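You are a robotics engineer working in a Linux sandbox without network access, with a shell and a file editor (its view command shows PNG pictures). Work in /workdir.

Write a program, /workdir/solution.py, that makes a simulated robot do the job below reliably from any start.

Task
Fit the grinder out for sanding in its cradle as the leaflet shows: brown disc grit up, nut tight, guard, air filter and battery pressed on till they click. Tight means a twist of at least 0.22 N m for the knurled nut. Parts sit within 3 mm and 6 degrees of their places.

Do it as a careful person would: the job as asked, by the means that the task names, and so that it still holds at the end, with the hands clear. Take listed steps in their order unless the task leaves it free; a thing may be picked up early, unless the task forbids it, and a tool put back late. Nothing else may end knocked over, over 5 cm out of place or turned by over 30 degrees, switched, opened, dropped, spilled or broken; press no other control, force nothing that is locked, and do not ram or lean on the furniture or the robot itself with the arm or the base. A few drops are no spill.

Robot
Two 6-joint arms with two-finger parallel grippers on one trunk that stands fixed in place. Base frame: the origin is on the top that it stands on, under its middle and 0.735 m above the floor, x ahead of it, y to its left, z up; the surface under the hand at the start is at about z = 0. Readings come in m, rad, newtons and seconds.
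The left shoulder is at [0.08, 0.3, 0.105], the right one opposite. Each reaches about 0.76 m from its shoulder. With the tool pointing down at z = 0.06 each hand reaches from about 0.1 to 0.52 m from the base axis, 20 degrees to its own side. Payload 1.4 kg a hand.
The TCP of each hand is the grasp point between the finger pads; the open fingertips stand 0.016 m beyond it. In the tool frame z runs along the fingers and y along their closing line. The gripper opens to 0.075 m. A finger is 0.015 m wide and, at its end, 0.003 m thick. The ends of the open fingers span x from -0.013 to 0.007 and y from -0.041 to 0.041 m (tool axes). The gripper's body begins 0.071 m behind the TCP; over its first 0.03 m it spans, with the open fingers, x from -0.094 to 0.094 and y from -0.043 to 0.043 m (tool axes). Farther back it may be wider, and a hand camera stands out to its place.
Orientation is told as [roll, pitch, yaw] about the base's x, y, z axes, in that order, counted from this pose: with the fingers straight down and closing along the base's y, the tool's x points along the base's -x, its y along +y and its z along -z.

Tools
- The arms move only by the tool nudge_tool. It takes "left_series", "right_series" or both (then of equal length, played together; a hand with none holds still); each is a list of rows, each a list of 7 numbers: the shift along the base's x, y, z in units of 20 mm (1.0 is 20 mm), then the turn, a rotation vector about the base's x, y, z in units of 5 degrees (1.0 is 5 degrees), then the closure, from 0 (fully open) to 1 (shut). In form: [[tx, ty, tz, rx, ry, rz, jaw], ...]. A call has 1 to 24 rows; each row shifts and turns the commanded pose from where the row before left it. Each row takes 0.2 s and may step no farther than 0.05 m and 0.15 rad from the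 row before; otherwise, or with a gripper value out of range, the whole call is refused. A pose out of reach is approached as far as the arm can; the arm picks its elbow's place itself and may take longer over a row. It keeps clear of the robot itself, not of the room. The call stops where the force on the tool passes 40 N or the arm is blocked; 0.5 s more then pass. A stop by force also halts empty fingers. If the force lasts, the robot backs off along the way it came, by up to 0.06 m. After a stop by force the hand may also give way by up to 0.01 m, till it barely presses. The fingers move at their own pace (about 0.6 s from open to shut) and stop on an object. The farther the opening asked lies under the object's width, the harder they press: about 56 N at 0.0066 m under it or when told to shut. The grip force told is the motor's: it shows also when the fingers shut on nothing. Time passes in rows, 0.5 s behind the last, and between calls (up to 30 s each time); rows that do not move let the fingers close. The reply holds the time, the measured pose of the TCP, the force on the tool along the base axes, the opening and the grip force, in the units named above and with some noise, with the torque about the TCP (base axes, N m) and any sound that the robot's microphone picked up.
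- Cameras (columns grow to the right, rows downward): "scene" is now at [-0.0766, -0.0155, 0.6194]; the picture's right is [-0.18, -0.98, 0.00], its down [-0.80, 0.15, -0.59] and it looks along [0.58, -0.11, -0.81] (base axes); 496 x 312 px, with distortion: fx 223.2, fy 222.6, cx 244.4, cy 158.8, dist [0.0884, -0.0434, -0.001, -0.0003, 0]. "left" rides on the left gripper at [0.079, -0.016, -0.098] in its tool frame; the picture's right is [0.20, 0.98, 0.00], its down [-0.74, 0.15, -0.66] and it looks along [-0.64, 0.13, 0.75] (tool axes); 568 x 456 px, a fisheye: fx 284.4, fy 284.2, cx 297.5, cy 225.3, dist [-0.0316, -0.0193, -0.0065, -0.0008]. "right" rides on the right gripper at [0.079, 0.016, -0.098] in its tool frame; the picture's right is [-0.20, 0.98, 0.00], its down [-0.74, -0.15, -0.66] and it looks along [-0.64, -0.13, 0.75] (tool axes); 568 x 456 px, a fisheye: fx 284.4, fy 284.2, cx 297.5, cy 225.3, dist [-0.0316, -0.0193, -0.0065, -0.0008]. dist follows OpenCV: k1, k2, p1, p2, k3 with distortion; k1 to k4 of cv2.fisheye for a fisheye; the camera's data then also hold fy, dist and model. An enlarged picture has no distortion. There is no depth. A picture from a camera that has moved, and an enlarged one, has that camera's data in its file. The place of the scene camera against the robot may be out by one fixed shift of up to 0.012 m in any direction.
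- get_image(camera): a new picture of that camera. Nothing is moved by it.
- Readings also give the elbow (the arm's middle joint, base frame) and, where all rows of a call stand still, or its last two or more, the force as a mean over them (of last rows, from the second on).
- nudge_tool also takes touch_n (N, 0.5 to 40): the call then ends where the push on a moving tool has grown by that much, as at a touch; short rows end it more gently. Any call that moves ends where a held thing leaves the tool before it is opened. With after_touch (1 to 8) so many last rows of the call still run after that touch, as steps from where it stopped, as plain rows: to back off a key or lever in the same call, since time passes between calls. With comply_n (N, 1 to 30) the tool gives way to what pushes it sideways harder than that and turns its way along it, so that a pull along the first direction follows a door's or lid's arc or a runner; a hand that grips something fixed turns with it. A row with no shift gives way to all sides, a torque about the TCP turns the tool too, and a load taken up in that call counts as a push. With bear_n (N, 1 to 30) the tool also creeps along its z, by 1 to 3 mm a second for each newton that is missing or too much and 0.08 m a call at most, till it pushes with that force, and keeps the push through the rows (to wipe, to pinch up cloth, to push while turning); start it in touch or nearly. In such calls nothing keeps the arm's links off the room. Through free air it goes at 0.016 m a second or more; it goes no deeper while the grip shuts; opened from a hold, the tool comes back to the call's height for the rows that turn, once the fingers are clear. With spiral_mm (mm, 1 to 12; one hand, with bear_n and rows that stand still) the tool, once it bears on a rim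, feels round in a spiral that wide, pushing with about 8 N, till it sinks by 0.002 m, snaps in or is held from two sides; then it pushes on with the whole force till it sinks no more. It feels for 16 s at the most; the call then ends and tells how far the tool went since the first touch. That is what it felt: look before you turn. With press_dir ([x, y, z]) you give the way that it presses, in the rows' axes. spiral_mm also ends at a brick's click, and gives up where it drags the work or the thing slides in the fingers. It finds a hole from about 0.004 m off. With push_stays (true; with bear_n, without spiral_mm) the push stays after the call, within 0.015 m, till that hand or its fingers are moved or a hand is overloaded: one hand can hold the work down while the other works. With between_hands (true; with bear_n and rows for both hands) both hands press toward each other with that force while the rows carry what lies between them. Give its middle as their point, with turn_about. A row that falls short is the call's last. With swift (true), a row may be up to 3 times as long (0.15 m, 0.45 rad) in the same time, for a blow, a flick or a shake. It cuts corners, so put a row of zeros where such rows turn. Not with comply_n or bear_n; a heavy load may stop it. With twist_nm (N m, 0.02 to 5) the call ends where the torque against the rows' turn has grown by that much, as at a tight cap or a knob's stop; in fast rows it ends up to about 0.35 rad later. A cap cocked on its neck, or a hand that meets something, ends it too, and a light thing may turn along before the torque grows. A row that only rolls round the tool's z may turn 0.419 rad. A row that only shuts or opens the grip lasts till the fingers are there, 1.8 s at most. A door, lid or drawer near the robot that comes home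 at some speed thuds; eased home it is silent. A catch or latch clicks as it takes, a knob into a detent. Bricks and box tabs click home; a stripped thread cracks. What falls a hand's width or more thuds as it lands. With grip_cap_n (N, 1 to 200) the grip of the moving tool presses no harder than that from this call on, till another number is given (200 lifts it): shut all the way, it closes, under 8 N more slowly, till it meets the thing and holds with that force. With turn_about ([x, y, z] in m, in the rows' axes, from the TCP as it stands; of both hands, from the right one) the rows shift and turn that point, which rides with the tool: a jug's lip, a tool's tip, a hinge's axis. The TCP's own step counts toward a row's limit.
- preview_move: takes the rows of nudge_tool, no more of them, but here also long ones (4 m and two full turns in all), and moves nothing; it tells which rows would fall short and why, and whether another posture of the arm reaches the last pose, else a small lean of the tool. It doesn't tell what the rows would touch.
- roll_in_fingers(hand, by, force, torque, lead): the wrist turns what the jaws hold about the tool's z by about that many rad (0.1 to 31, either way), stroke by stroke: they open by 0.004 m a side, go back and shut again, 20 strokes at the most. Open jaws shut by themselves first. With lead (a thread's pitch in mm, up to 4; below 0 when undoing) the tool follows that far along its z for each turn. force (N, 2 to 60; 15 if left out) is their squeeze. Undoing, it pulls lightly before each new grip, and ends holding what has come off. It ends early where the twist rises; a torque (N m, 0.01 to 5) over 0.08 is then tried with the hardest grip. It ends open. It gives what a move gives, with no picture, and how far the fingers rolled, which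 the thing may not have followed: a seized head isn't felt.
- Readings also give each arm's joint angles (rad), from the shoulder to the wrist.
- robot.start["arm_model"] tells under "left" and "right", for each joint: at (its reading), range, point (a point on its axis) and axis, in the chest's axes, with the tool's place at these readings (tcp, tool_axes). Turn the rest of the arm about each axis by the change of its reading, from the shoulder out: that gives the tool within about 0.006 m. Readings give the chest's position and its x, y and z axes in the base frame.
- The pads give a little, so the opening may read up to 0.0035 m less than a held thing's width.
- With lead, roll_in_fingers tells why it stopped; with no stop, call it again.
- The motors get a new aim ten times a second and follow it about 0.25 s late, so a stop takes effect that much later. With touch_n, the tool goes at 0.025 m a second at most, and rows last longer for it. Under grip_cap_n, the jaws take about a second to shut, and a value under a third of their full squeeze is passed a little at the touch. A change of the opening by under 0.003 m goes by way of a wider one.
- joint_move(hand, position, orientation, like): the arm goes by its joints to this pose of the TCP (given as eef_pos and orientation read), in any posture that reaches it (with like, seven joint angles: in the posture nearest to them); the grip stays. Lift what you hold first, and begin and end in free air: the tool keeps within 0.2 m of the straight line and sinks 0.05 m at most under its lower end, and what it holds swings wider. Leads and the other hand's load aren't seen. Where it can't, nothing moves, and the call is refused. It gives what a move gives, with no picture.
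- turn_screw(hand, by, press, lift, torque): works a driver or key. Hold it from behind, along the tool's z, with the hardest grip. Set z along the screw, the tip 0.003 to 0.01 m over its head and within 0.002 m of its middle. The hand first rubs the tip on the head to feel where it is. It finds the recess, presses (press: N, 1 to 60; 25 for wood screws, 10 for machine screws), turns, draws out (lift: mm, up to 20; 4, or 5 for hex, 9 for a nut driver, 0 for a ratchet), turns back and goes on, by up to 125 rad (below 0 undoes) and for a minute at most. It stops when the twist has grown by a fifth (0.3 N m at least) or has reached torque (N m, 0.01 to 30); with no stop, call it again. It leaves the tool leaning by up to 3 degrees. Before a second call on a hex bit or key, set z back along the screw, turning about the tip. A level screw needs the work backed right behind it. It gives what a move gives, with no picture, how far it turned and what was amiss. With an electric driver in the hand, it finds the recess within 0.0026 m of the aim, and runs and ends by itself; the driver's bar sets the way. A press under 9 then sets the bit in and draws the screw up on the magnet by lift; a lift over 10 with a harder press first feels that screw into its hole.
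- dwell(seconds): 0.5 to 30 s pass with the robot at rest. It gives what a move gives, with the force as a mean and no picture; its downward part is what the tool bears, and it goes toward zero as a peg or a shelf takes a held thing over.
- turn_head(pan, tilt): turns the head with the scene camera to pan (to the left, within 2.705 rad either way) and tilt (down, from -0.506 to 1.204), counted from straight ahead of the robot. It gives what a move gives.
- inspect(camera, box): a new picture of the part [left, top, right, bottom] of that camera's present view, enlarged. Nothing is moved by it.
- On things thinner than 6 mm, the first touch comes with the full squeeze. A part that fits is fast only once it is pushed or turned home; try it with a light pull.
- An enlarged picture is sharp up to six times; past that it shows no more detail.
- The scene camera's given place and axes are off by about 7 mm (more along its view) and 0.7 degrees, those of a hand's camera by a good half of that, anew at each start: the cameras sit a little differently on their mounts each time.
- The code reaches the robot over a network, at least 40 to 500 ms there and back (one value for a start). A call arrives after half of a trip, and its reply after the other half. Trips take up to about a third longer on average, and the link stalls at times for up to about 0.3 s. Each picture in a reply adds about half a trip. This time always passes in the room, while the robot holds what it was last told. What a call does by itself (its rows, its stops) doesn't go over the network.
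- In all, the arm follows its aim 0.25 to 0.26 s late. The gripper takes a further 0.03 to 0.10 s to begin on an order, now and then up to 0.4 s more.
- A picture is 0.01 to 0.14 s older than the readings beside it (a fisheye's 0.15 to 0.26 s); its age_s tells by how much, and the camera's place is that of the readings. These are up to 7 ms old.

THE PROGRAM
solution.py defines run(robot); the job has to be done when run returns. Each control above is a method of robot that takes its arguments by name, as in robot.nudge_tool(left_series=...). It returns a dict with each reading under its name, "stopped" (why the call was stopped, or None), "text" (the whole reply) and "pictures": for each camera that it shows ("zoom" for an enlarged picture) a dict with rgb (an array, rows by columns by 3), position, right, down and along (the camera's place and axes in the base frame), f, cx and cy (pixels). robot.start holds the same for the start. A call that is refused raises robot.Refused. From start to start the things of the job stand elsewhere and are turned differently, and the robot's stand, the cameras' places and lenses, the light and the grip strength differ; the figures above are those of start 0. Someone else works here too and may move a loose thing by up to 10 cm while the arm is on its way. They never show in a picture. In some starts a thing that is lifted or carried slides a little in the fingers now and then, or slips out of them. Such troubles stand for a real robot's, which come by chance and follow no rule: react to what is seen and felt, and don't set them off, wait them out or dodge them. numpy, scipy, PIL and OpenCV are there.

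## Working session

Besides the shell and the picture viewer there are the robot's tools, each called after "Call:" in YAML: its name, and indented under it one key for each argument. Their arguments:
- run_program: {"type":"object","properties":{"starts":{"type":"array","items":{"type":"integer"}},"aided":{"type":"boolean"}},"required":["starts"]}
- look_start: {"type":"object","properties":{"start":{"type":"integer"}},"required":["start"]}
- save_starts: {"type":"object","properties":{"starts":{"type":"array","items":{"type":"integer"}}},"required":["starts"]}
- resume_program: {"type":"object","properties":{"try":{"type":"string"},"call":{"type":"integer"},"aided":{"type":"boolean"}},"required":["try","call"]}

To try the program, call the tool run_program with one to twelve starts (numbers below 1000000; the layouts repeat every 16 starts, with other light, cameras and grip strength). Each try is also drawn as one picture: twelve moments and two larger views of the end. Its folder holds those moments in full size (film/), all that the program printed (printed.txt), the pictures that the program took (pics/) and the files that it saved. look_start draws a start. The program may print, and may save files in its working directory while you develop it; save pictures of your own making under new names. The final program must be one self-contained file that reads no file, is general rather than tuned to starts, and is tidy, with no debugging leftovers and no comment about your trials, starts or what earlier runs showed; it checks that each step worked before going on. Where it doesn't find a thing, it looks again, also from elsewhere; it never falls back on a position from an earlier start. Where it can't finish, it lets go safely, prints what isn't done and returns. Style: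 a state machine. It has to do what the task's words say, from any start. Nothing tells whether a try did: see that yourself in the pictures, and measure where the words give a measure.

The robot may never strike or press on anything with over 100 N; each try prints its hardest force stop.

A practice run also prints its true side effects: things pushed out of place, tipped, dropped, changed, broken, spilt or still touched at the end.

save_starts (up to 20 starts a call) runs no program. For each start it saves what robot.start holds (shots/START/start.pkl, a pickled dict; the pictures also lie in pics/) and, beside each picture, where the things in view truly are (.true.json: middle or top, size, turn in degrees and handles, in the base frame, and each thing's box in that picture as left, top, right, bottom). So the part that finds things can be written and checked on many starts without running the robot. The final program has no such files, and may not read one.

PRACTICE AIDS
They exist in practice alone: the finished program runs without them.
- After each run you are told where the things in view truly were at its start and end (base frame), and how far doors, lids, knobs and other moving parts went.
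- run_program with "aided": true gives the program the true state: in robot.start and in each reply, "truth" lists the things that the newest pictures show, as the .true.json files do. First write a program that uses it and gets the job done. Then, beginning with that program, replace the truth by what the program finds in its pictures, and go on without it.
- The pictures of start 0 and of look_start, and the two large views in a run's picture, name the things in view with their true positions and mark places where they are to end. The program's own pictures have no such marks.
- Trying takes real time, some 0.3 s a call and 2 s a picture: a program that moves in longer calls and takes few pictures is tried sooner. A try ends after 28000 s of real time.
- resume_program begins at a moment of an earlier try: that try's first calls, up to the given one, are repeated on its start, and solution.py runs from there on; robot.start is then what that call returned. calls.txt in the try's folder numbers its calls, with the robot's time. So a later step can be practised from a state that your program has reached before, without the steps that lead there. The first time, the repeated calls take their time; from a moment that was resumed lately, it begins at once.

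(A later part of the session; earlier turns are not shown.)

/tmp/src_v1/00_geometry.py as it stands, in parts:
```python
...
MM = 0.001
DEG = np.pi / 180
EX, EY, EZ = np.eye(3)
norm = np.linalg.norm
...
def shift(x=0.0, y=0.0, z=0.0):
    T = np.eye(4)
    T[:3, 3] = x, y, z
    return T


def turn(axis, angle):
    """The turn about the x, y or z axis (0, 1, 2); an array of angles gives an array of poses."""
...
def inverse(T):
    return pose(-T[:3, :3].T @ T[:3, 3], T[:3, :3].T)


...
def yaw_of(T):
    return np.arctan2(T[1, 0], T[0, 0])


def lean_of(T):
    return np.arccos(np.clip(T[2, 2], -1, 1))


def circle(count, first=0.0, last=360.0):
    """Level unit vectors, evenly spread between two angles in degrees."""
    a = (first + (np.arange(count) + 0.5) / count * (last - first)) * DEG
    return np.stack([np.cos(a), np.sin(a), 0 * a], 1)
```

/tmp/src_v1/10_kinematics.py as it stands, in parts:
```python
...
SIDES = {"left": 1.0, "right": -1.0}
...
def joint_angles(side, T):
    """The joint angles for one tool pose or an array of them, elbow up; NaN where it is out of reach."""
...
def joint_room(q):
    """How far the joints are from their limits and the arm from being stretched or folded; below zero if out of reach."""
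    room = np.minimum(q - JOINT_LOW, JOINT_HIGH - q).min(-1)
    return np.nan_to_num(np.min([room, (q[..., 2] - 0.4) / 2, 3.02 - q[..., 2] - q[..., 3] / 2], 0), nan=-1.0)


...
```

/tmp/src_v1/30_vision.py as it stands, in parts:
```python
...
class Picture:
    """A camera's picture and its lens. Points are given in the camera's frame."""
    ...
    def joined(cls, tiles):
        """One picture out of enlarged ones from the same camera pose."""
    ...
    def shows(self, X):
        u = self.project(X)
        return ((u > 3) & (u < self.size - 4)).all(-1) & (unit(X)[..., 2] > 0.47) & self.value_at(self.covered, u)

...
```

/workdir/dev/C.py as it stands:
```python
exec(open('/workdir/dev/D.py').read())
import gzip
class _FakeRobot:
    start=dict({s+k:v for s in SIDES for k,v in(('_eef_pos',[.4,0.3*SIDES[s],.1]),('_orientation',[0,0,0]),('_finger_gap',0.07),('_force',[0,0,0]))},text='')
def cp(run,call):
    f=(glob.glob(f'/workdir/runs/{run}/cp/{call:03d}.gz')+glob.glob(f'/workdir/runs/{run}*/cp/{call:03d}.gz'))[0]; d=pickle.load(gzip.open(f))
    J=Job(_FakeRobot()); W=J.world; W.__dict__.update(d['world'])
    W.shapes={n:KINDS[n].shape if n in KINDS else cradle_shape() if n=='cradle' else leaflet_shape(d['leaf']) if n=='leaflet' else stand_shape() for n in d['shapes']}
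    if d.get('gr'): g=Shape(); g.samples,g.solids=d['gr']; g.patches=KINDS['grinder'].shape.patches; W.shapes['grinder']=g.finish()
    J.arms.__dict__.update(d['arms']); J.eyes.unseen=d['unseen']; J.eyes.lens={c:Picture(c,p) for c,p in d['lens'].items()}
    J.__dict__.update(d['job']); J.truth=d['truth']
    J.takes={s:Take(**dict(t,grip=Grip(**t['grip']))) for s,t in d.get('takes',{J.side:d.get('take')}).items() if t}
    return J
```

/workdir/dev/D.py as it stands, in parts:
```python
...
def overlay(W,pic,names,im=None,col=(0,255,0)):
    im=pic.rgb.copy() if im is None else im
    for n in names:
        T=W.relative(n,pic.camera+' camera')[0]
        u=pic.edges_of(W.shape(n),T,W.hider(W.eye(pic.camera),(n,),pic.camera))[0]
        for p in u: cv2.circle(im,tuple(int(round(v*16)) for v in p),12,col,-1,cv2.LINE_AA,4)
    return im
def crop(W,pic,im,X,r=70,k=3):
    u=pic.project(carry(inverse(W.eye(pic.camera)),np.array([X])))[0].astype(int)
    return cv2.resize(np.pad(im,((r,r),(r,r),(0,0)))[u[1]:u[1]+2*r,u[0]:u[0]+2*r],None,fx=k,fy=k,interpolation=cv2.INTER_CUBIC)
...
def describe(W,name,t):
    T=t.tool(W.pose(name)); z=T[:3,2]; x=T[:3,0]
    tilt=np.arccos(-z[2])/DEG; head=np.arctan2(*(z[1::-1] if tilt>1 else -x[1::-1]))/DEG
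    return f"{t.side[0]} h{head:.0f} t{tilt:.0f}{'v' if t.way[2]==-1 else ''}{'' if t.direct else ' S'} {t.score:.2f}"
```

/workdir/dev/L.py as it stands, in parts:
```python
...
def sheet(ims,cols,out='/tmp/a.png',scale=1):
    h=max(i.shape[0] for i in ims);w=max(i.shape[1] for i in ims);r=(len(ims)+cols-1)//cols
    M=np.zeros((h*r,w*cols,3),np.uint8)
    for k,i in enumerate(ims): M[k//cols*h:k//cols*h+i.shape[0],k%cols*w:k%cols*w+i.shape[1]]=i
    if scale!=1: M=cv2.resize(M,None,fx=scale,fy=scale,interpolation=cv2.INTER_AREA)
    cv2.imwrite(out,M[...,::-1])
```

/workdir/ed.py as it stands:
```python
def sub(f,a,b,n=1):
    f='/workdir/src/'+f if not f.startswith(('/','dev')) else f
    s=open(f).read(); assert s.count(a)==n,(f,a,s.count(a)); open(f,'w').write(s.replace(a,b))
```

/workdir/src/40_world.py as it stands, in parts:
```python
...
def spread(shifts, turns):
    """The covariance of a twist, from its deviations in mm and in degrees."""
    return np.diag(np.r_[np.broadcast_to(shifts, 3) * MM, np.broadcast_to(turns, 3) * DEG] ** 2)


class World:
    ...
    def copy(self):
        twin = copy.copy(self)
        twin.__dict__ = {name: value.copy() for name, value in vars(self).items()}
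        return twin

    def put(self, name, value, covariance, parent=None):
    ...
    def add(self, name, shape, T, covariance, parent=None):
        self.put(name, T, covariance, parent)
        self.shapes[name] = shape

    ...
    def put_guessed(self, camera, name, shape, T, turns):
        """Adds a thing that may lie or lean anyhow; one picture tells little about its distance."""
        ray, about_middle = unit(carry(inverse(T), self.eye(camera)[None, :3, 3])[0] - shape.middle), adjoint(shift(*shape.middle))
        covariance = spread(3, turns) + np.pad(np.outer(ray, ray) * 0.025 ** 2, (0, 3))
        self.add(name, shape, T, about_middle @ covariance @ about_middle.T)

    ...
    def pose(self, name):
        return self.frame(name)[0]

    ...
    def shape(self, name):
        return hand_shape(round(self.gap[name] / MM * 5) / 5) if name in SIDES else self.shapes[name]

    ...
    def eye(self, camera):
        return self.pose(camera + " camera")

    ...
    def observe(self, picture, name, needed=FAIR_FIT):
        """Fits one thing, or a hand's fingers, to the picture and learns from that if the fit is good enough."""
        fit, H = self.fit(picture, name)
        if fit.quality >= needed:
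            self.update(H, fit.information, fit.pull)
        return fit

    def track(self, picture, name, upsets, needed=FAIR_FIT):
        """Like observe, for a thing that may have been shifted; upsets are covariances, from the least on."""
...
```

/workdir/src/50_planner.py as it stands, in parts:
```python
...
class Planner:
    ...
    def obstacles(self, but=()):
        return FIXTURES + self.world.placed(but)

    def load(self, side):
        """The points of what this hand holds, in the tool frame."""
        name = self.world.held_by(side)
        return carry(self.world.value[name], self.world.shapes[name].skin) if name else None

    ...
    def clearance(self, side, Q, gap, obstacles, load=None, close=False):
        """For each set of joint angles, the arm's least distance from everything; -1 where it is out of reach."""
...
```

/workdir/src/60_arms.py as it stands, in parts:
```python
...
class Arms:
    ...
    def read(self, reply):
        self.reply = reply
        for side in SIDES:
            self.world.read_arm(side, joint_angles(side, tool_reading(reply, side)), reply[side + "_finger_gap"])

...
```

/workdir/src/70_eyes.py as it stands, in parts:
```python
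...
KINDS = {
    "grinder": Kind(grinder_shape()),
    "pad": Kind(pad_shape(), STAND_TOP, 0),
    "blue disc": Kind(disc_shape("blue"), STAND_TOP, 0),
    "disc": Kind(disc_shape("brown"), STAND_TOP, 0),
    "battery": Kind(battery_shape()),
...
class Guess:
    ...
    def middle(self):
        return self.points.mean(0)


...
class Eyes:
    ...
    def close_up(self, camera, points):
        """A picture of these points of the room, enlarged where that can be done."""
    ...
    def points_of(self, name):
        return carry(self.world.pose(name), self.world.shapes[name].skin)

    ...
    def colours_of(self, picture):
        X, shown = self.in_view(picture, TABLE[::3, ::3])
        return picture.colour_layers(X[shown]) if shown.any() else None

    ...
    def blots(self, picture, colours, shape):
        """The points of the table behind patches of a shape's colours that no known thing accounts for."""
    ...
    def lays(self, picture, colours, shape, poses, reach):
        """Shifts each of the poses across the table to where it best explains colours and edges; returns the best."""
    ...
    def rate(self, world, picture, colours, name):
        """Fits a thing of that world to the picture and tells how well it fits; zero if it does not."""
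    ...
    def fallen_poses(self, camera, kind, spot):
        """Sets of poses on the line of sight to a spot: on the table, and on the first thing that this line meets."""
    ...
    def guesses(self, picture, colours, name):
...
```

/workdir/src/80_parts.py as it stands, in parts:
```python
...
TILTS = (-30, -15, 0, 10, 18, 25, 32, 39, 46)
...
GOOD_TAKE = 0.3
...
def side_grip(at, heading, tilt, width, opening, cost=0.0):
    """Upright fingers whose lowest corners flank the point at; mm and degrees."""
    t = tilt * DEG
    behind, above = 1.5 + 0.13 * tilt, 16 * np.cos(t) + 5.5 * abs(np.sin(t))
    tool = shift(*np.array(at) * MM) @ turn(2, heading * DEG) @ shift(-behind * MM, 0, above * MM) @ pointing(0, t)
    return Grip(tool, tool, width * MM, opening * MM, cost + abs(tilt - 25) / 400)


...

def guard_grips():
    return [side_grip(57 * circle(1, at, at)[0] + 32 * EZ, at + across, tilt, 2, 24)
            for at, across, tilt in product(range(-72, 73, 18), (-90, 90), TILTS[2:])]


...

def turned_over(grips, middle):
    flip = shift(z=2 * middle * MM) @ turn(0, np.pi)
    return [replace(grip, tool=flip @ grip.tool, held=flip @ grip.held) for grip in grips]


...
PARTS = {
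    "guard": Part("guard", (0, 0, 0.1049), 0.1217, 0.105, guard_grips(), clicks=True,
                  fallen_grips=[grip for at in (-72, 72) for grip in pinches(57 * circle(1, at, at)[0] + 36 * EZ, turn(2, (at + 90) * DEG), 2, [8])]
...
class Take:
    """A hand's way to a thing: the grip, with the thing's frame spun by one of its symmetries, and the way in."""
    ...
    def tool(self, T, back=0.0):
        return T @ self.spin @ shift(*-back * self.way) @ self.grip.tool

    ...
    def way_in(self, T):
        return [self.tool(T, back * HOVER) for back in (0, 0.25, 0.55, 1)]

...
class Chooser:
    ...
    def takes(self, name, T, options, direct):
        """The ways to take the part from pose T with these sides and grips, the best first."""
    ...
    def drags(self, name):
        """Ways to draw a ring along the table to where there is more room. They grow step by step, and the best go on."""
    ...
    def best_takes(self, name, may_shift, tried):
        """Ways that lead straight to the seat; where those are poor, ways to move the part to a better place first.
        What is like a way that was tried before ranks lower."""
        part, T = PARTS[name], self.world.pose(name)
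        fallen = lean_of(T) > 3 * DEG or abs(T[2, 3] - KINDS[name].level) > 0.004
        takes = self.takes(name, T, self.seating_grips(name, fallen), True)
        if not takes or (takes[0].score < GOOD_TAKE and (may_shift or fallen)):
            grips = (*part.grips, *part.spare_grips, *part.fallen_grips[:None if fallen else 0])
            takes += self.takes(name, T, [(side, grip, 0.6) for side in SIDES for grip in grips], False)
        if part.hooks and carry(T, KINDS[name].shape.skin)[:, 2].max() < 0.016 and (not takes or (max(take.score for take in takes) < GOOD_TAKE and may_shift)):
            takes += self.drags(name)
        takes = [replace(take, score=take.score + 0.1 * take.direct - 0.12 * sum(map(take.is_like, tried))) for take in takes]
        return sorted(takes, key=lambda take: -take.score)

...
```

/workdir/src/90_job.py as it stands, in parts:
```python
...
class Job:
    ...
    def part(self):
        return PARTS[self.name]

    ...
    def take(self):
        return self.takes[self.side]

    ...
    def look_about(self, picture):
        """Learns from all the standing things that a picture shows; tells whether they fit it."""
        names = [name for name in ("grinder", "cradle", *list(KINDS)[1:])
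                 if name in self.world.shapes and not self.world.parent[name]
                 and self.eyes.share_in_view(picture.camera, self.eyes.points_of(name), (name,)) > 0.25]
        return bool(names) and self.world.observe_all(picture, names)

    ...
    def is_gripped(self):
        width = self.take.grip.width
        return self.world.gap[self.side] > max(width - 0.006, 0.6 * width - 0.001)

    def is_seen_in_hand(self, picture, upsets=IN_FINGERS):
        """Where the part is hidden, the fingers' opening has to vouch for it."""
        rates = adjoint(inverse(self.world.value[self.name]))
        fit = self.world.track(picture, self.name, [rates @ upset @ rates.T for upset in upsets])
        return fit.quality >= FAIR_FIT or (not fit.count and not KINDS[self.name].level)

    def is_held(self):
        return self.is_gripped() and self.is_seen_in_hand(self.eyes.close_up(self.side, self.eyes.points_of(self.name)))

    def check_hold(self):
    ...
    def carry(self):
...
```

View /tmp/a.png

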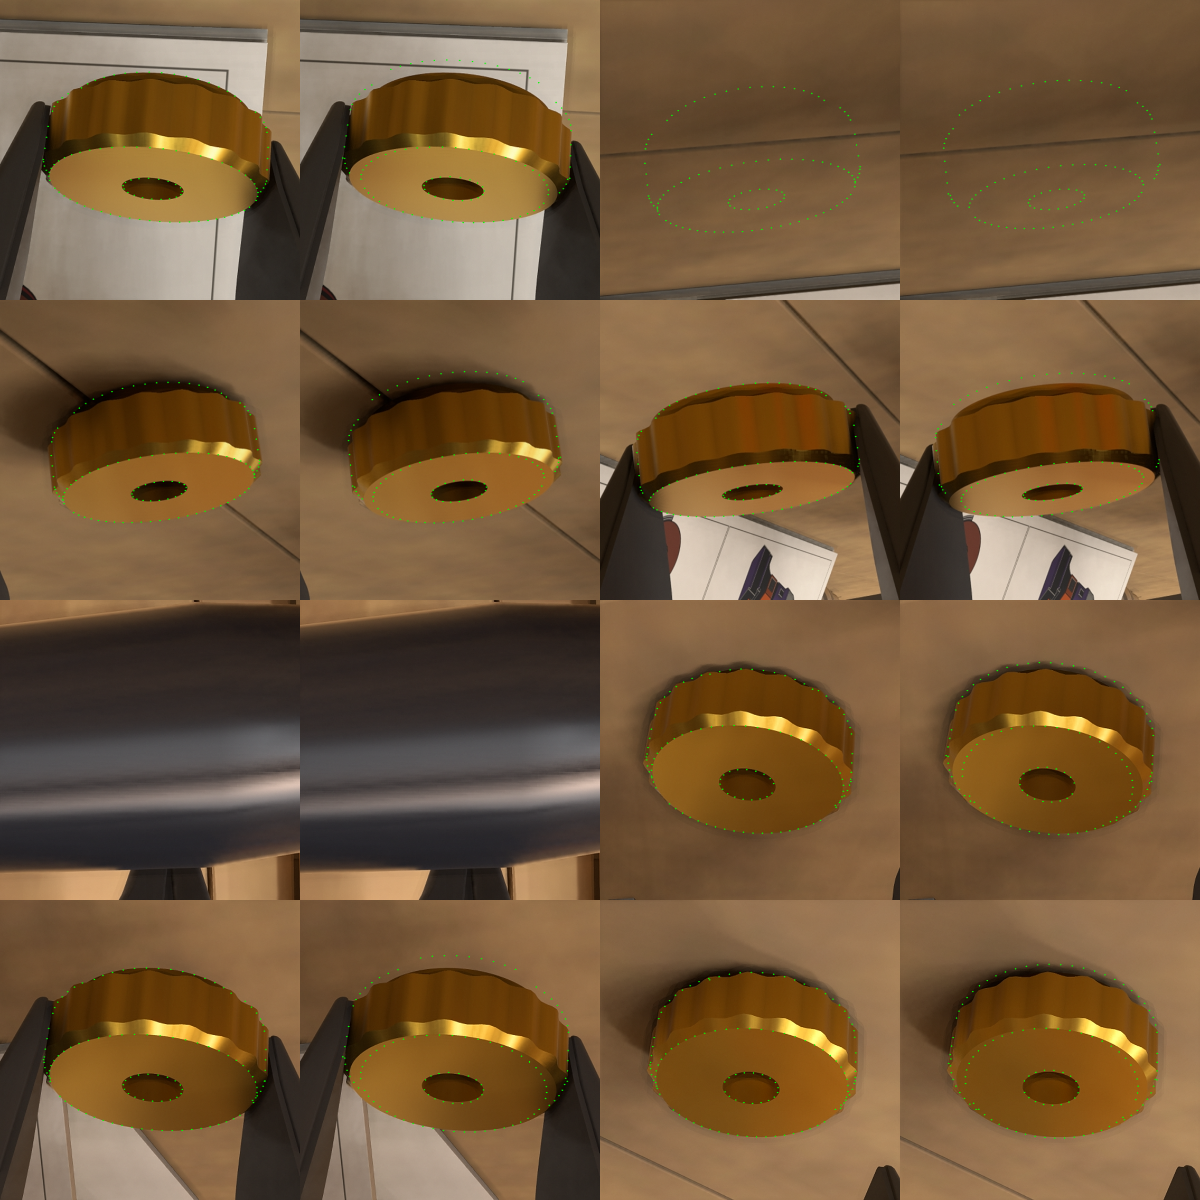

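```bash
cd /workdir && cat > /tmp/e.py <<'E'
from ed import sub
sub('90_job.py','''    def is_held(self):
        return self.is_gripped() and self.is_seen_in_hand(self.eyes.close_up(self.side, self.eyes.points_of(self.name)))
''','''    def tell_faces_apart(self, picture):
        """The nut looks much the same either way up, unless it is seen from very near."""
        holds, qualities = [self.world.value["nut"] @ flip for flip in (np.eye(4), overturn(7))], []
        for hold in holds:
            twin = self.world.copy()
            twin.value["nut"] = hold
            qualities.append(twin.track(picture, "nut", [spread(2, 5)]).quality)
        if qualities[1] > qualities[0] + 0.1:
            self.world.put("nut", holds[1], spread(2, 5), self.side)
            self.takes[self.side] = replace(self.take, direct=True)

    def is_held(self):
        if not self.is_gripped():
            return False
        picture = self.eyes.close_up(self.side, self.eyes.points_of(self.name))
        if self.name == "nut":
            self.tell_faces_apart(picture)
        return self.is_seen_in_hand(picture)
''')
sub('80_parts.py','''def turned_over(grips, middle):
    flip = shift(z=2 * middle * MM) @ turn(0, np.pi)
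    return [replace(grip, tool=flip @ grip.tool, held=flip @ grip.held) for grip in grips]
''','''def overturn(middle):
    return shift(z=2 * middle * MM) @ turn(0, np.pi)


def turned_over(grips, middle):
    return [replace(grip, tool=overturn(middle) @ grip.tool, held=overturn(middle) @ grip.held) for grip in grips]
''')
E
PYTHONPATH=. python3 /tmp/e.py; cat dev/bench.py; cat dev/L.py | head -4
```

```text
exec(open('/workdir/dev/C.py').read())
np.set_printoptions(precision=1,suppress=True)
def episodes(runs,parts):
    for d in sorted(sum((glob.glob(f'/workdir/runs/{r}_start*') for r in runs),[])):
        name=os.path.basename(d); st=[]
        for l in open(d+'/dev.txt'):
            if '] == ' in l: w=l.replace('[',' ').replace(']',' ').split(); st.append((int(w[0]),w[3],w[4].strip("'")))
        log=None
        for k,(c,s,p) in enumerate(st):
            if s=='carry' and p in parts and [x[1] for x in st[k+1:k+3]]==['align','insert'] and len(st)>k+3:
                log=log or pickle.load(open(d+'/log.pkl','rb'))
                yield name,p,c,st[k+2][0],st[k+3][0],log
def truth_off(L,i,part):
    last={}
    for j in range(i+1):
        for t in L[j][2].get('truth') or []: last[t['name']]=t
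    g,t=last['cordless grinder'],last[TN[part]]
    G=shift(g['centre'][0]-0.051,g['centre'][1]+0.096)@turn(2,-np.pi/2)
    return carry(inverse(G),np.array([t['centre']]))[0]
def play(name,part,c0,c1,c2,L,look):
    J=cp(name,c0); out=[]
    for i in range(c0+1,c2+1):
        n,k,d=L[i]
        if n in('nudge_tool','joint_move'): J.arms.read(d)
        if n in('inspect','get_image'):
            cam=k['camera']; look(J,Picture(cam,d['pictures']['zoom' if n=='inspect' else cam]))
            out.append((i,cam,(carry(J.on_grinder(),KINDS[part].shape.middle[None])[0]-truth_off(L,i,part))*1000))
    return out
import glob,pickle,time,json,os,sys
for _f in sorted(glob.glob('/workdir/src/*.py')): exec(compile(open(_f).read(),_f,'exec'))
np.set_printoptions(precision=4,suppress=True,linewidth=190)
def loadrun(run,start): return pickle.load(open(glob.glob(f'/workdir/runs/{run:03d}_start{start}/log.pkl')[0],'rb'))
```

```bash
cd /workdir && cat > dev/feas.py <<'E'
exec(open('/workdir/dev/C.py').read())
np.set_printoptions(precision=0,suppress=True)
for run in sys.argv[2:]:
    o=run[4:]; seen=set()
    for l in open(f'/workdir/runs/{run}/dev.txt'):
        if "== approach" in l:
            c=int(l[1:].split()[0]); J=cp(run,c)
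            if J.name in seen or J.name not in sys.argv[1].split(',') or J.name not in J.world.shapes: continue
            seen.add(J.name); T=J.chooser.best_takes(J.name,True,[]); t=T[0] if T else None
            o+=f" | {J.name} "+(f"{describe(J.world,J.name,t)}{'D' if t.slide is not None else ''} e{t.ease:.2f}" if t else 'NONE')
    print(o,flush=True)
E
P=guard,flange,pad,disc,nut,filter,battery; (OMP_NUM_THREADS=1 timeout 570 python3 dev/feas.py $P 037_start{55,56,57,58,59,60} > /tmp/o1 2>&1 &  OMP_NUM_THREADS=1 timeout 570 python3 dev/feas.py $P 037_start{61,62,63,64,65,66} > /tmp/o2 2>&1; wait); cat /tmp/o1 /tmp/o2
```

```text
start55 | guard r h-54 t25 S 0.76 e1.00 | flange l h-93 t12 S -0.39D e0.16 | pad l h-60 t50 0.74 e0.95
start56 | guard l h-76 t32 0.99 e0.87 | flange l h30 t32 1.20 e0.99 | pad l h-60 t50 0.74 e0.95 | disc l h-15 t50 0.38 e0.66 | nut l h-90 t30 S 0.47D e0.52 | filter r h-35 t25 0.83 e0.83 | battery r h-6 t46 0.69 e0.92
start57 | guard l h-53 t39 S 0.38 e0.51 | flange r h116 t37 S -0.23D e0.06 | pad l h-60 t50 0.65 e0.87 | disc l h-15 t50 0.31 e0.58 | nut r h15 t39 1.27 e1.00 | filter r h-79 t25 0.85 e1.00 | battery r h60 t25 S 0.75 e0.92
start58 | guard l h-156 t39 S 0.22 e0.20 | flange l h75 t30 0.58 e0.49 | pad l h-45 t50 0.45 e0.71 | disc l h-15 t50 0.38 e0.67 | nut l h-105 t24 S 0.40D e0.41 | filter r h53 t25 0.86 e1.00 | battery r h50 t25 S 0.66 e1.00
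start59 | guard r h-72 t10 S 0.69 e0.64 | flange r h104 t39 1.19 e1.00 | pad l h-46 t58 0.39 e0.60 | disc l h-16 t50 0.34 e0.68 | nut l h29 t25 1.30 e1.00 | filter r h103 t18 0.61 e0.43 | battery r h39 t25 0.64 e1.00
start60 | guard r h-25 t46 0.75 e0.55 | flange l h-165 t32 1.19 e0.94 | pad l h-60 t50 0.70 e0.95 | disc l h-15 t50 0.38 e0.66 | nut l h0 t32 1.28 e1.00 | filter r h-17 t25 0.85 e1.00 | battery r h39 t46 0.55 e0.92
start61 | guard r h65 t0v S 0.66 e0.65 | flange l h-105 t25 1.21 e1.00 | pad l h-60 t50 0.74 e0.95 | disc l h-15 t50 0.38 e0.66 | nut r h1 t39 1.27 e1.00 | filter r h105 t18 0.47 e0.31 | battery r h46 t25 S 0.75 e0.92
start62 | guard r h-0 t25 1.30 e1.00 | flange l h-30 t6 S 0.15D e0.48 | pad l h-76 t58 0.88 e0.98 | disc l h-90 t74 0.53 e0.60 | nut r h0 t25 1.30 e1.00 | filter r h-72 t15 0.44 e0.68 | battery r h-84 t39 S 0.66 e0.92
start63 | guard r h-15 t25 1.30 e1.00 | flange r h16 t25 1.21 e1.00 | pad l h-73 t58 0.76 e0.87 | disc l h-88 t74 0.56 e0.66 | nut r h17 t25 1.30 e1.00 | filter r h149 t15 0.34 e0.29 | battery r h31 t46 0.51 e0.73
start64 | guard r h-125 t32 0.73 e0.69 | flange l h30 t25 1.21 e1.00 | pad l h-90 t50 0.74 e0.95 | disc l h-16 t50 0.38 e0.69 | nut l h-77 t20 S 0.84D e0.93 | filter r h-135 t15 0.54 e0.44 | battery r h3 t25 S 0.75 e0.92
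start65 | guard NONE | flange l h46 t36 S 0.95D e1.00 | pad l h-59 t50 0.67 e0.89 | disc l h-14 t50 0.31 e0.59 | nut r h62 t39 1.27 e1.00 | filter r h15 t25 0.85 e1.00 | battery r h-53 t46 0.53 e0.92
start66 | guard r h68 t39 1.00 e0.76 | flange l h0 t25 1.20 e0.94 | pad l h-60 t50 0.71 e0.92 | disc l h-15 t50 0.38 e0.69 | nut r h105 t39 0.94 e0.79 | filter l h20 t46 S 0.61 e1.00 | battery r h68 t32 S 0.69 e0.88
```

```bash
cd /workdir && ./s.sh 037_start65 | head -4; cat > /tmp/t.py <<'E'
exec(open('/workdir/dev/C.py').read())
np.set_printoptions(precision=0,suppress=True)
run='037_start65'; c=[int(l[1:].split()[0]) for l in open(f'/workdir/runs/{run}/dev.txt') if '== approach' in l][0]
J=cp(run,c); W=J.world; T=W.pose('guard'); print(T[:3,3]*1000,yaw_of(T)/DEG)
rows=[]
for side in SIDES:
  for at,across,tilt in product(range(-72,73,18),(-90,90),TILTS):
    g=side_grip(57*circle(1,at,at)[0]+32*EZ,at+across,tilt,2,24)
    for v,way in enumerate((g.tool[:3,2],-EZ)):
        t=Take(side,g,np.eye(4),way,1,False); Q=joint_angles(side,np.array(t.way_in(T))); r=joint_room(Q).min()
        if r>0.0:
            obs=J.planner.obstacles(('guard',))+[(KINDS['guard'].shape,T)]
            cl=[J.planner.clearance(side,Q,g.opening,[o],close=True).min() for o in obs]
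            rows.append((min(min(cl)/0.018,(r-0.07)/0.2),side,at,across,tilt,v,r,min(cl)*1000,int(np.argmin(cl))))
for r in sorted(rows,key=lambda r:-r[0])[:14]: print([round(float(x),2) if isinstance(x,float) else x for x in r])
print(4*['fix']+[n for n in W.shapes if n!='guard']+['guard'])
E
python3 /tmp/t.py; grep -n "def guard_shape" -A26 src/20_shapes.py; sed -n 1,30p src/10_kinematics.py
```

```text
[23 151s] take left direct 0.44 miss [-0. 0.3 -7.5]
[51 248s] verified
[59 314s] take left shift 0.95 miss [3.4 1. 0.3]
[59 314s] == drag ['flange'] left TRUE [280. 176. 4.] z0 tilt 0 yaw 78.0 gap 0.1
[ 207. -323.    0.] -173.44396600797873
[0.31, 'right', 72, 90, -15, 0, 0.13, 16.55, 0]
[0.27, 'right', 72, 90, -15, 1, 0.12, 16.5, 0]
[0.09, 'right', 54, 90, -15, 0, 0.13, 1.56, 17]
[0.09, 'right', 54, 90, -15, 1, 0.12, 1.56, 17]
[0.04, 'right', 36, 90, -15, 0, 0.11, 0.79, 17]
[0.04, 'right', 36, 90, -15, 1, 0.11, 0.79, 17]
[-0.1, 'right', 72, 90, 0, 0, 0.15, -1.84, 0]
[-0.1, 'right', 72, 90, 0, 1, 0.15, -1.84, 0]
[-0.19, 'right', -72, -90, -15, 0, 0.12, -3.37, 0]
[-0.22, 'right', -72, -90, -15, 1, 0.11, -3.92, 0]
[-0.24, 'left', -36, 90, 46, 0, 0.24, -4.29, 0]
[-0.24, 'left', -36, 90, 46, 1, 0.07, -4.29, 0]
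[-0.32, 'left', -18, 90, 46, 1, 0.18, -5.84, 0]
[-0.33, 'left', -18, 90, 46, 0, 0.3, -5.87, 0]
['fix', 'fix', 'fix', 'fix', 'leaflet', 'grinder', 'cradle', 'pad', 'pad stand', 'blue disc', 'blue disc stand', 'disc', 'disc stand', 'battery', 'filter', 'nut', 'flange', 'guard']
183:def guard_shape():
184-    """Origin in the middle of the ring's underside, x toward the shield."""
185-    s, half = Shape(), (-90, 90)
186-    s.arc(23, 14.7, (0, 1), (-1, 0), kind=OUTLINE)
187-    s.arc(23, 0, (0, -1), (-1, 0), kind=OUTLINE)
188-    s.arc(27.7, 14.7, (0, 1), (1, 0), kind=OUTLINE, span=(90, 270))
189-    s.arc(27.7, 0, (0, -1), (1, 0))
190-    s.rod((0, 0, 1), (0, 0, 13.7), 27.7)
191-    for R, z, first, second in ((58, 53.4, (0, 1), (1, 0)), (56, 53.4, (0, 1), (-1, 0)),
192-                                (58, 17.4, (1, -1), (1, 0)), (54.2, 13.6, (0, -1), (1, -1))):
193-        s.arc(R, z, first, second, kind=OUTLINE, span=half)
194-    s.rod((0, 0, 17.4), (0, 0, 52.4), 58, EX)
195-    for side in (-1, 1):
196-        s.line((0, side * 58, 17.4), (0, side * 58, 53.4), side * EY, -EX, kind=OUTLINE)
197-        s.line((0, side * 56, 17.4), (0, side * 56, 53.4), -side * EY, -EX, kind=OUTLINE)
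198-        s.line((0, side * 27.7, 14.7), (0, side * 53, 14.7), EZ, -EX, kind=OUTLINE)
199-        s.line((0, side * 27.7, 13.6), (0, side * 53, 13.6), -EZ, -EX, kind=OUTLINE)
200-    for radii, heights, first, last, count in (((23.3, 27.7), (0, 14.7), 0, 360, 12), ((27, 55), (13.4, 14.9), *half, 6),
201-                                               ((56.3, 58), (16, 53.4), *half, 12)):
202-        angles = np.linspace(first, last, count + 1) * DEG
203-        for pair in zip(angles, angles[1:]):
204-            s.solid([(r * np.cos(a), r * np.sin(a), z) for r, a, z in product(radii, pair, heights)])
205-    s.box((-35.9, -7.9, 0.8), (-27.3, 7.9, 14.4), 1.0, OUTLINE)
206-    s.patch("dark", np.vstack([R * circle(12, -80, 80) + z * EZ for R, z in ((57, 45), (57, 25), (40, 14))]))
207-    s.patch("orange", lattice((-33, -30), (-4, 0, 4), (7, 13)))
208-    return s.finish()
209-
# ---------------------------------------------------------------------------------------------------------------------
# The arms' kinematics
# ---------------------------------------------------------------------------------------------------------------------

SIDES = {"left": 1.0, "right": -1.0}
JOINT_LOW = np.array([-2.58309, -1.53589, 0.03491, -1.53589, 0.03491, -2.05949])
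JOINT_HIGH = np.array([3.01942, 2.05949, 3.05433, 1.53589, 3.10669, 2.05949])
SHOULDER, UPPER_ARM, FOREARM, WRIST = 0.02, 0.264, (0.245, 0.06), 0.074
ROLL_TO_TOOL = shift(0.1663, 0, -0.044) @ turn(1, np.pi / 2)
FINGERS_DOWN = np.diag([-1.0, 1.0, -1.0, 1.0])
FULL_GAP = 0.075


def base_of(side):
    return np.array([0.06, 0.3 * SIDES[side], 0.105])


def link_frames(side, q):
    """The frames of the six links and of the tool, for one set of joint angles or an array of sets."""
    s, q = SIDES[side], np.moveaxis(np.asarray(q), -1, 0)
    steps = (shift(*base_of(side)) @ turn(2, -s * q[0]), shift(x=SHOULDER) @ turn(1, q[1]),
             shift(z=UPPER_ARM) @ turn(1, q[2] - np.pi / 2), shift(x=FOREARM[0], z=FOREARM[1]) @ turn(1, q[3]),
             shift(x=WRIST) @ turn(2, s * (q[4] - np.pi / 2)), turn(0, -s * q[5]), ROLL_TO_TOOL)
    frames = [steps[0]]
    for step in steps[1:]:
        frames.append(frames[-1] @ step)
    return frames


def tool_pose(side, q):
```

```bash
cd /workdir && cat > /tmp/e.py <<'E'
from ed import sub
sub('80_parts.py','''def guard_grips():''','''def guard_grips(tilts):''')
sub('80_parts.py','product(range(-72, 73, 18), (-90, 90), TILTS[2:])]','product(range(-72, 73, 18), (-90, 90), tilts)]')
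sub('80_parts.py','0.105, guard_grips(), clicks=True,','0.105, guard_grips(TILTS[2:]), guard_grips((-30, -20, -10)), clicks=True,')
sub('80_parts.py','''        if not takes or (takes[0].score < GOOD_TAKE and (may_shift or fallen)):
            grips = (*part.grips, *part.spare_grips, *part.fallen_grips[:None if fallen else 0])
            takes += self.takes(name, T, [(side, grip, 0.6) for side in SIDES for grip in grips], False)
        if part.hooks and carry(T, KINDS[name].shape.skin)[:, 2].max() < 0.016 and (not takes or (max(take.score for take in takes) < GOOD_TAKE and may_shift)):
            takes += self.drags(name)
''','''
        def wanting():
            return not takes or ((may_shift or fallen) and max(take.score for take in takes) < GOOD_TAKE)

        if wanting():
            grips = (*part.grips, *part.spare_grips, *(part.fallen_grips if fallen else ()))
            takes += self.takes(name, T, [(side, grip, 0.6) for side in SIDES for grip in grips], False)
        if wanting() and part.hooks and carry(T, KINDS[name].shape.skin)[:, 2].max() < 0.016:
            takes += self.drags(name)
        if not takes and not fallen:
            takes += self.takes(name, T, [(side, grip, 0.6) for side in SIDES for grip in part.fallen_grips], False)
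''')
E
PYTHONPATH=. python3 /tmp/e.py; cat > /tmp/t.py <<'E'
exec(open('/workdir/dev/C.py').read())
np.set_printoptions(precision=0,suppress=True)
run='037_start55'; L=pickle.load(open(f'/workdir/runs/{run}/log.pkl','rb')); ims=[]
J=cp(run,156)
for i in range(142,215):
    n,k,d=L[i]
    if n in('nudge_tool','joint_move'): J.arms.read(d)
    if n=='get_image':
        P=Picture(k['camera'],d['pictures'][k['camera']]); J.look_about(P); X=carry(inverse(J.world.eye(P.camera)),np.array([[.278,.214,.049]]))
        if not P.shows(X)[0] or norm(X)>0.35: continue
        col=J.eyes.colours_of(P); G=J.eyes.guesses(P,col,'pad'); print(i,norm(X)*1000,[(round(g.rating,2),g.middle*1000,round(lean_of(g.pose)/DEG)) for g in G[:3]],flush=True)
        W=J.world.copy()
        if G: W.add('pad',KINDS['pad'].shape,G[0].pose,spread(1,1))
        ims.append(overlay(W,P,['pad']*bool(G)))
ims.append(L[155][2]['pictures']['zoom']['rgb'] if L[155][0]=='inspect' else ims[0])
sheet(ims[:6],3,scale=0.8)
E
python3 /tmp/t.py
```

```text
146 267.6955848364078 []
172 191.66040864791273 [(np.float64(0.92), array([279., 215.,  47.]), 70), (np.float64(0.92), array([279., 215.,  47.]), 70)]
205 208.06703544286688 []
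```

View /tmp/a.png

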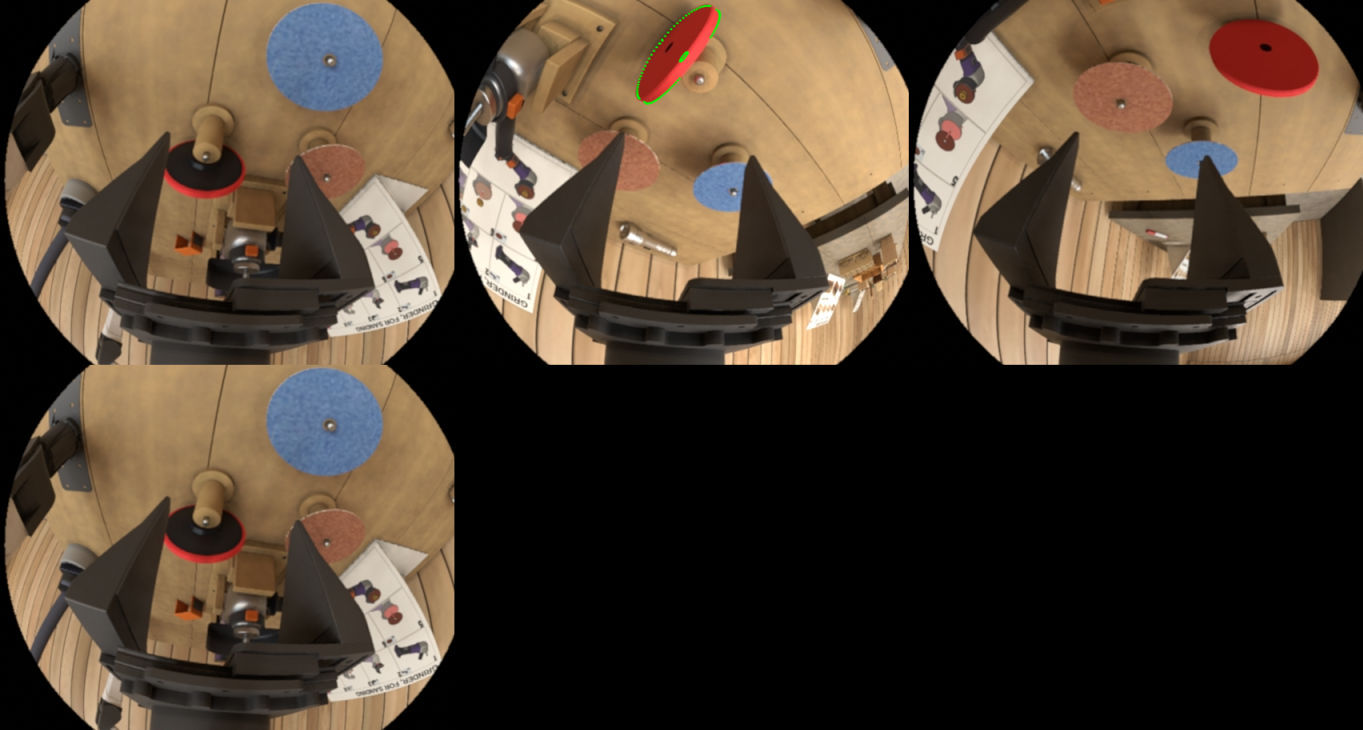

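```bash
cd /workdir && cat > /tmp/t.py <<'E'
exec(open('/workdir/dev/C.py').read())
np.set_printoptions(precision=0,suppress=True)
run='037_start55'; L=pickle.load(open(f'/workdir/runs/{run}/log.pkl','rb')); ims=[]
J=cp(run,156); kind=KINDS['pad']; E=J.eyes
for i in range(142,206):
    n,k,d=L[i]
    if n in('nudge_tool','joint_move'): J.arms.read(d)
    if i in(146,205,155):
        P=Picture(k['camera'],d['pictures'][k['camera']]) if i!=155 else Picture.joined([Picture('scene',L[j][2]['pictures']['zoom']) for j in range(148,156)])
        if i!=155: J.look_about(P)
        col=E.colours_of(P); B=E.blots(P,col,kind.shape); eye=J.world.eye(P.camera)[:3,3]; c=np.array([.278,.214,.049])
        print(i,[b*1000 for b in B],'should',(eye+(c-eye)*eye[2]/(eye[2]-c[2]))*1000)
        for b in B[:2]:
            for poses in E.fallen_poses(P.camera,kind,b):
                for s,T in E.lays(P,col,kind.shape,poses,0.021)[:3]:
                    W=J.world.copy(); o=f"   {s:.2f} {carry(T,kind.shape.middle[None])[0]*1000} {lean_of(T)/DEG:.0f}"
                    for turns in (14,6):
                        W.put_guessed(P.camera,'pad',kind.shape,T,turns); q=W.copy().observe(P,'pad'); r,T=E.rate(W,P,col,'pad'),W.pose('pad'); o+=f" -> q{q.quality:.2f} n{q.count} r{r:.2f} {carry(T,kind.shape.middle[None])[0]*1000} {lean_of(T)/DEG:.0f}"
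                    print(o)
        W=J.world.copy(); W.put_guessed(P.camera,'pad',kind.shape,shift(*c)@turn(0,81*DEG)@shift(z=-0.009),5); q=W.observe(P,'pad'); print('  truth fit',q.quality,q.count,carry(W.pose('pad'),kind.shape.middle[None])*1000,lean_of(W.pose('pad'))/DEG)
        ims.append(crop(W,P,overlay(W,P,['pad']),c,r=80,k=3))
sheet(ims,3)
E
python3 /tmp/t.py; sed -n 237,270p src/20_shapes.py
```

```text
146 [array([252., 126.,   0.]), array([0., 0., 0.])] should [275. 160.   0.]
   0.44 [240. 186.  39.] 54 -> q0.31 n96 r0.00 [240. 186.  39.] 54 -> q0.29 n97 r0.00 [240. 186.  39.] 54
   0.43 [280. 202.  47.] 72 -> q0.56 n161 r0.65 [279. 190.  24.] 84 -> q0.50 n160 r0.00 [279. 190.  23.] 82
   0.42 [259. 153.  24.] 162 -> q0.36 n141 r0.00 [259. 153.  24.] 162 -> q0.38 n144 r0.00 [259. 153.  24.] 162
   0.35 [77. 60. 45.] 126 -> q0.73 n38 r0.00 [70. 39. 33.] 114 -> q0.68 n33 r0.00 [70. 36. 32.] 116
   0.31 [80. 63. 47.] 72 -> q0.00 n61 r0.00 [80. 63. 47.] 72 -> q0.42 n39 r0.00 [80. 63. 47.] 72
   0.31 [56. 71. 50.] 108 -> q0.37 n141 r0.00 [56. 71. 50.] 108 -> q0.25 n91 r0.00 [56. 71. 50.] 108
  truth fit 0.5479586364257086 160 [[279. 191.  24.]] 83.32790819595093
def pad_shape():
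    s = Shape()
    s.arc(5, 18, (0, 1), (-1, 0))
    s.arc(49, 17.2, (0, 1), (1, 0), 0.8, OUTLINE)
    s.arc(49.8, 11.5, (0.2, -1), (1, 0))
    s.rod((0, 0, 11.5), (0, 0, 17), 49.8)
    s.arc(17, 0, (0, -1), (1, -0.3))
    s.arc(18.8, 4.7, (0.2, -1), (1, -0.3))
    s.drum((18.8, 4.7), (50, 11.5), (50, 18))
    s.drum((17, 0), (18.8, 4.7))
    s.patch("red", np.vstack([R * circle(16) + 17 * EZ for R in (20, 44)]), EZ)
    s.patch("dark", np.vstack([R * circle(16) + 8 * EZ for R in (20, 38)]), -EZ)
    s.patch("red", 48 * circle(16) + 11.5 * EZ, -EZ)
    return s.finish(is_round=True)


def disc_shape(colour):
    s = Shape()
    s.arc(49.6, 0.5, (0.01, 1), (0.01, -1), 0.5)
    s.drum((50, 0), (50, 1))
    for paint, facing in ((colour, EZ), ("white", -EZ)):
        s.patch(paint, np.vstack([R * circle(16) + 0.5 * EZ for R in (20, 44)]), facing)
    return s.finish(is_round=True)


def stand_shape():
    s = Shape()
    s.rod((0, 0, 12), (0, 0, 58), 14.8)
    s.arc(25.1, 6.6, (0, 1), (1, 0), 1.0)
    s.arc(26.1, 0, (0, -1), (1, 0))
    for levels in (((26.1, 0), (26.1, 7.6)), ((15, 0), (15, 60)), ((4, 60), (4, 66))):
        s.drum(*levels)
    return s.finish()
Traceback (most recent call last):
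  File "/tmp/t.py", line 9, in <module>
    P=Picture(k['camera'],d['pictures'][k['camera']]) if i!=155 else Picture.joined([Picture('scene',L[j][2]['pictures']['zoom']) for j in range(148,156)])
                                                                                                     ~~~~~~~~~~~~~~~~~~~^^^^^^^^
KeyError: 'zoom'
```

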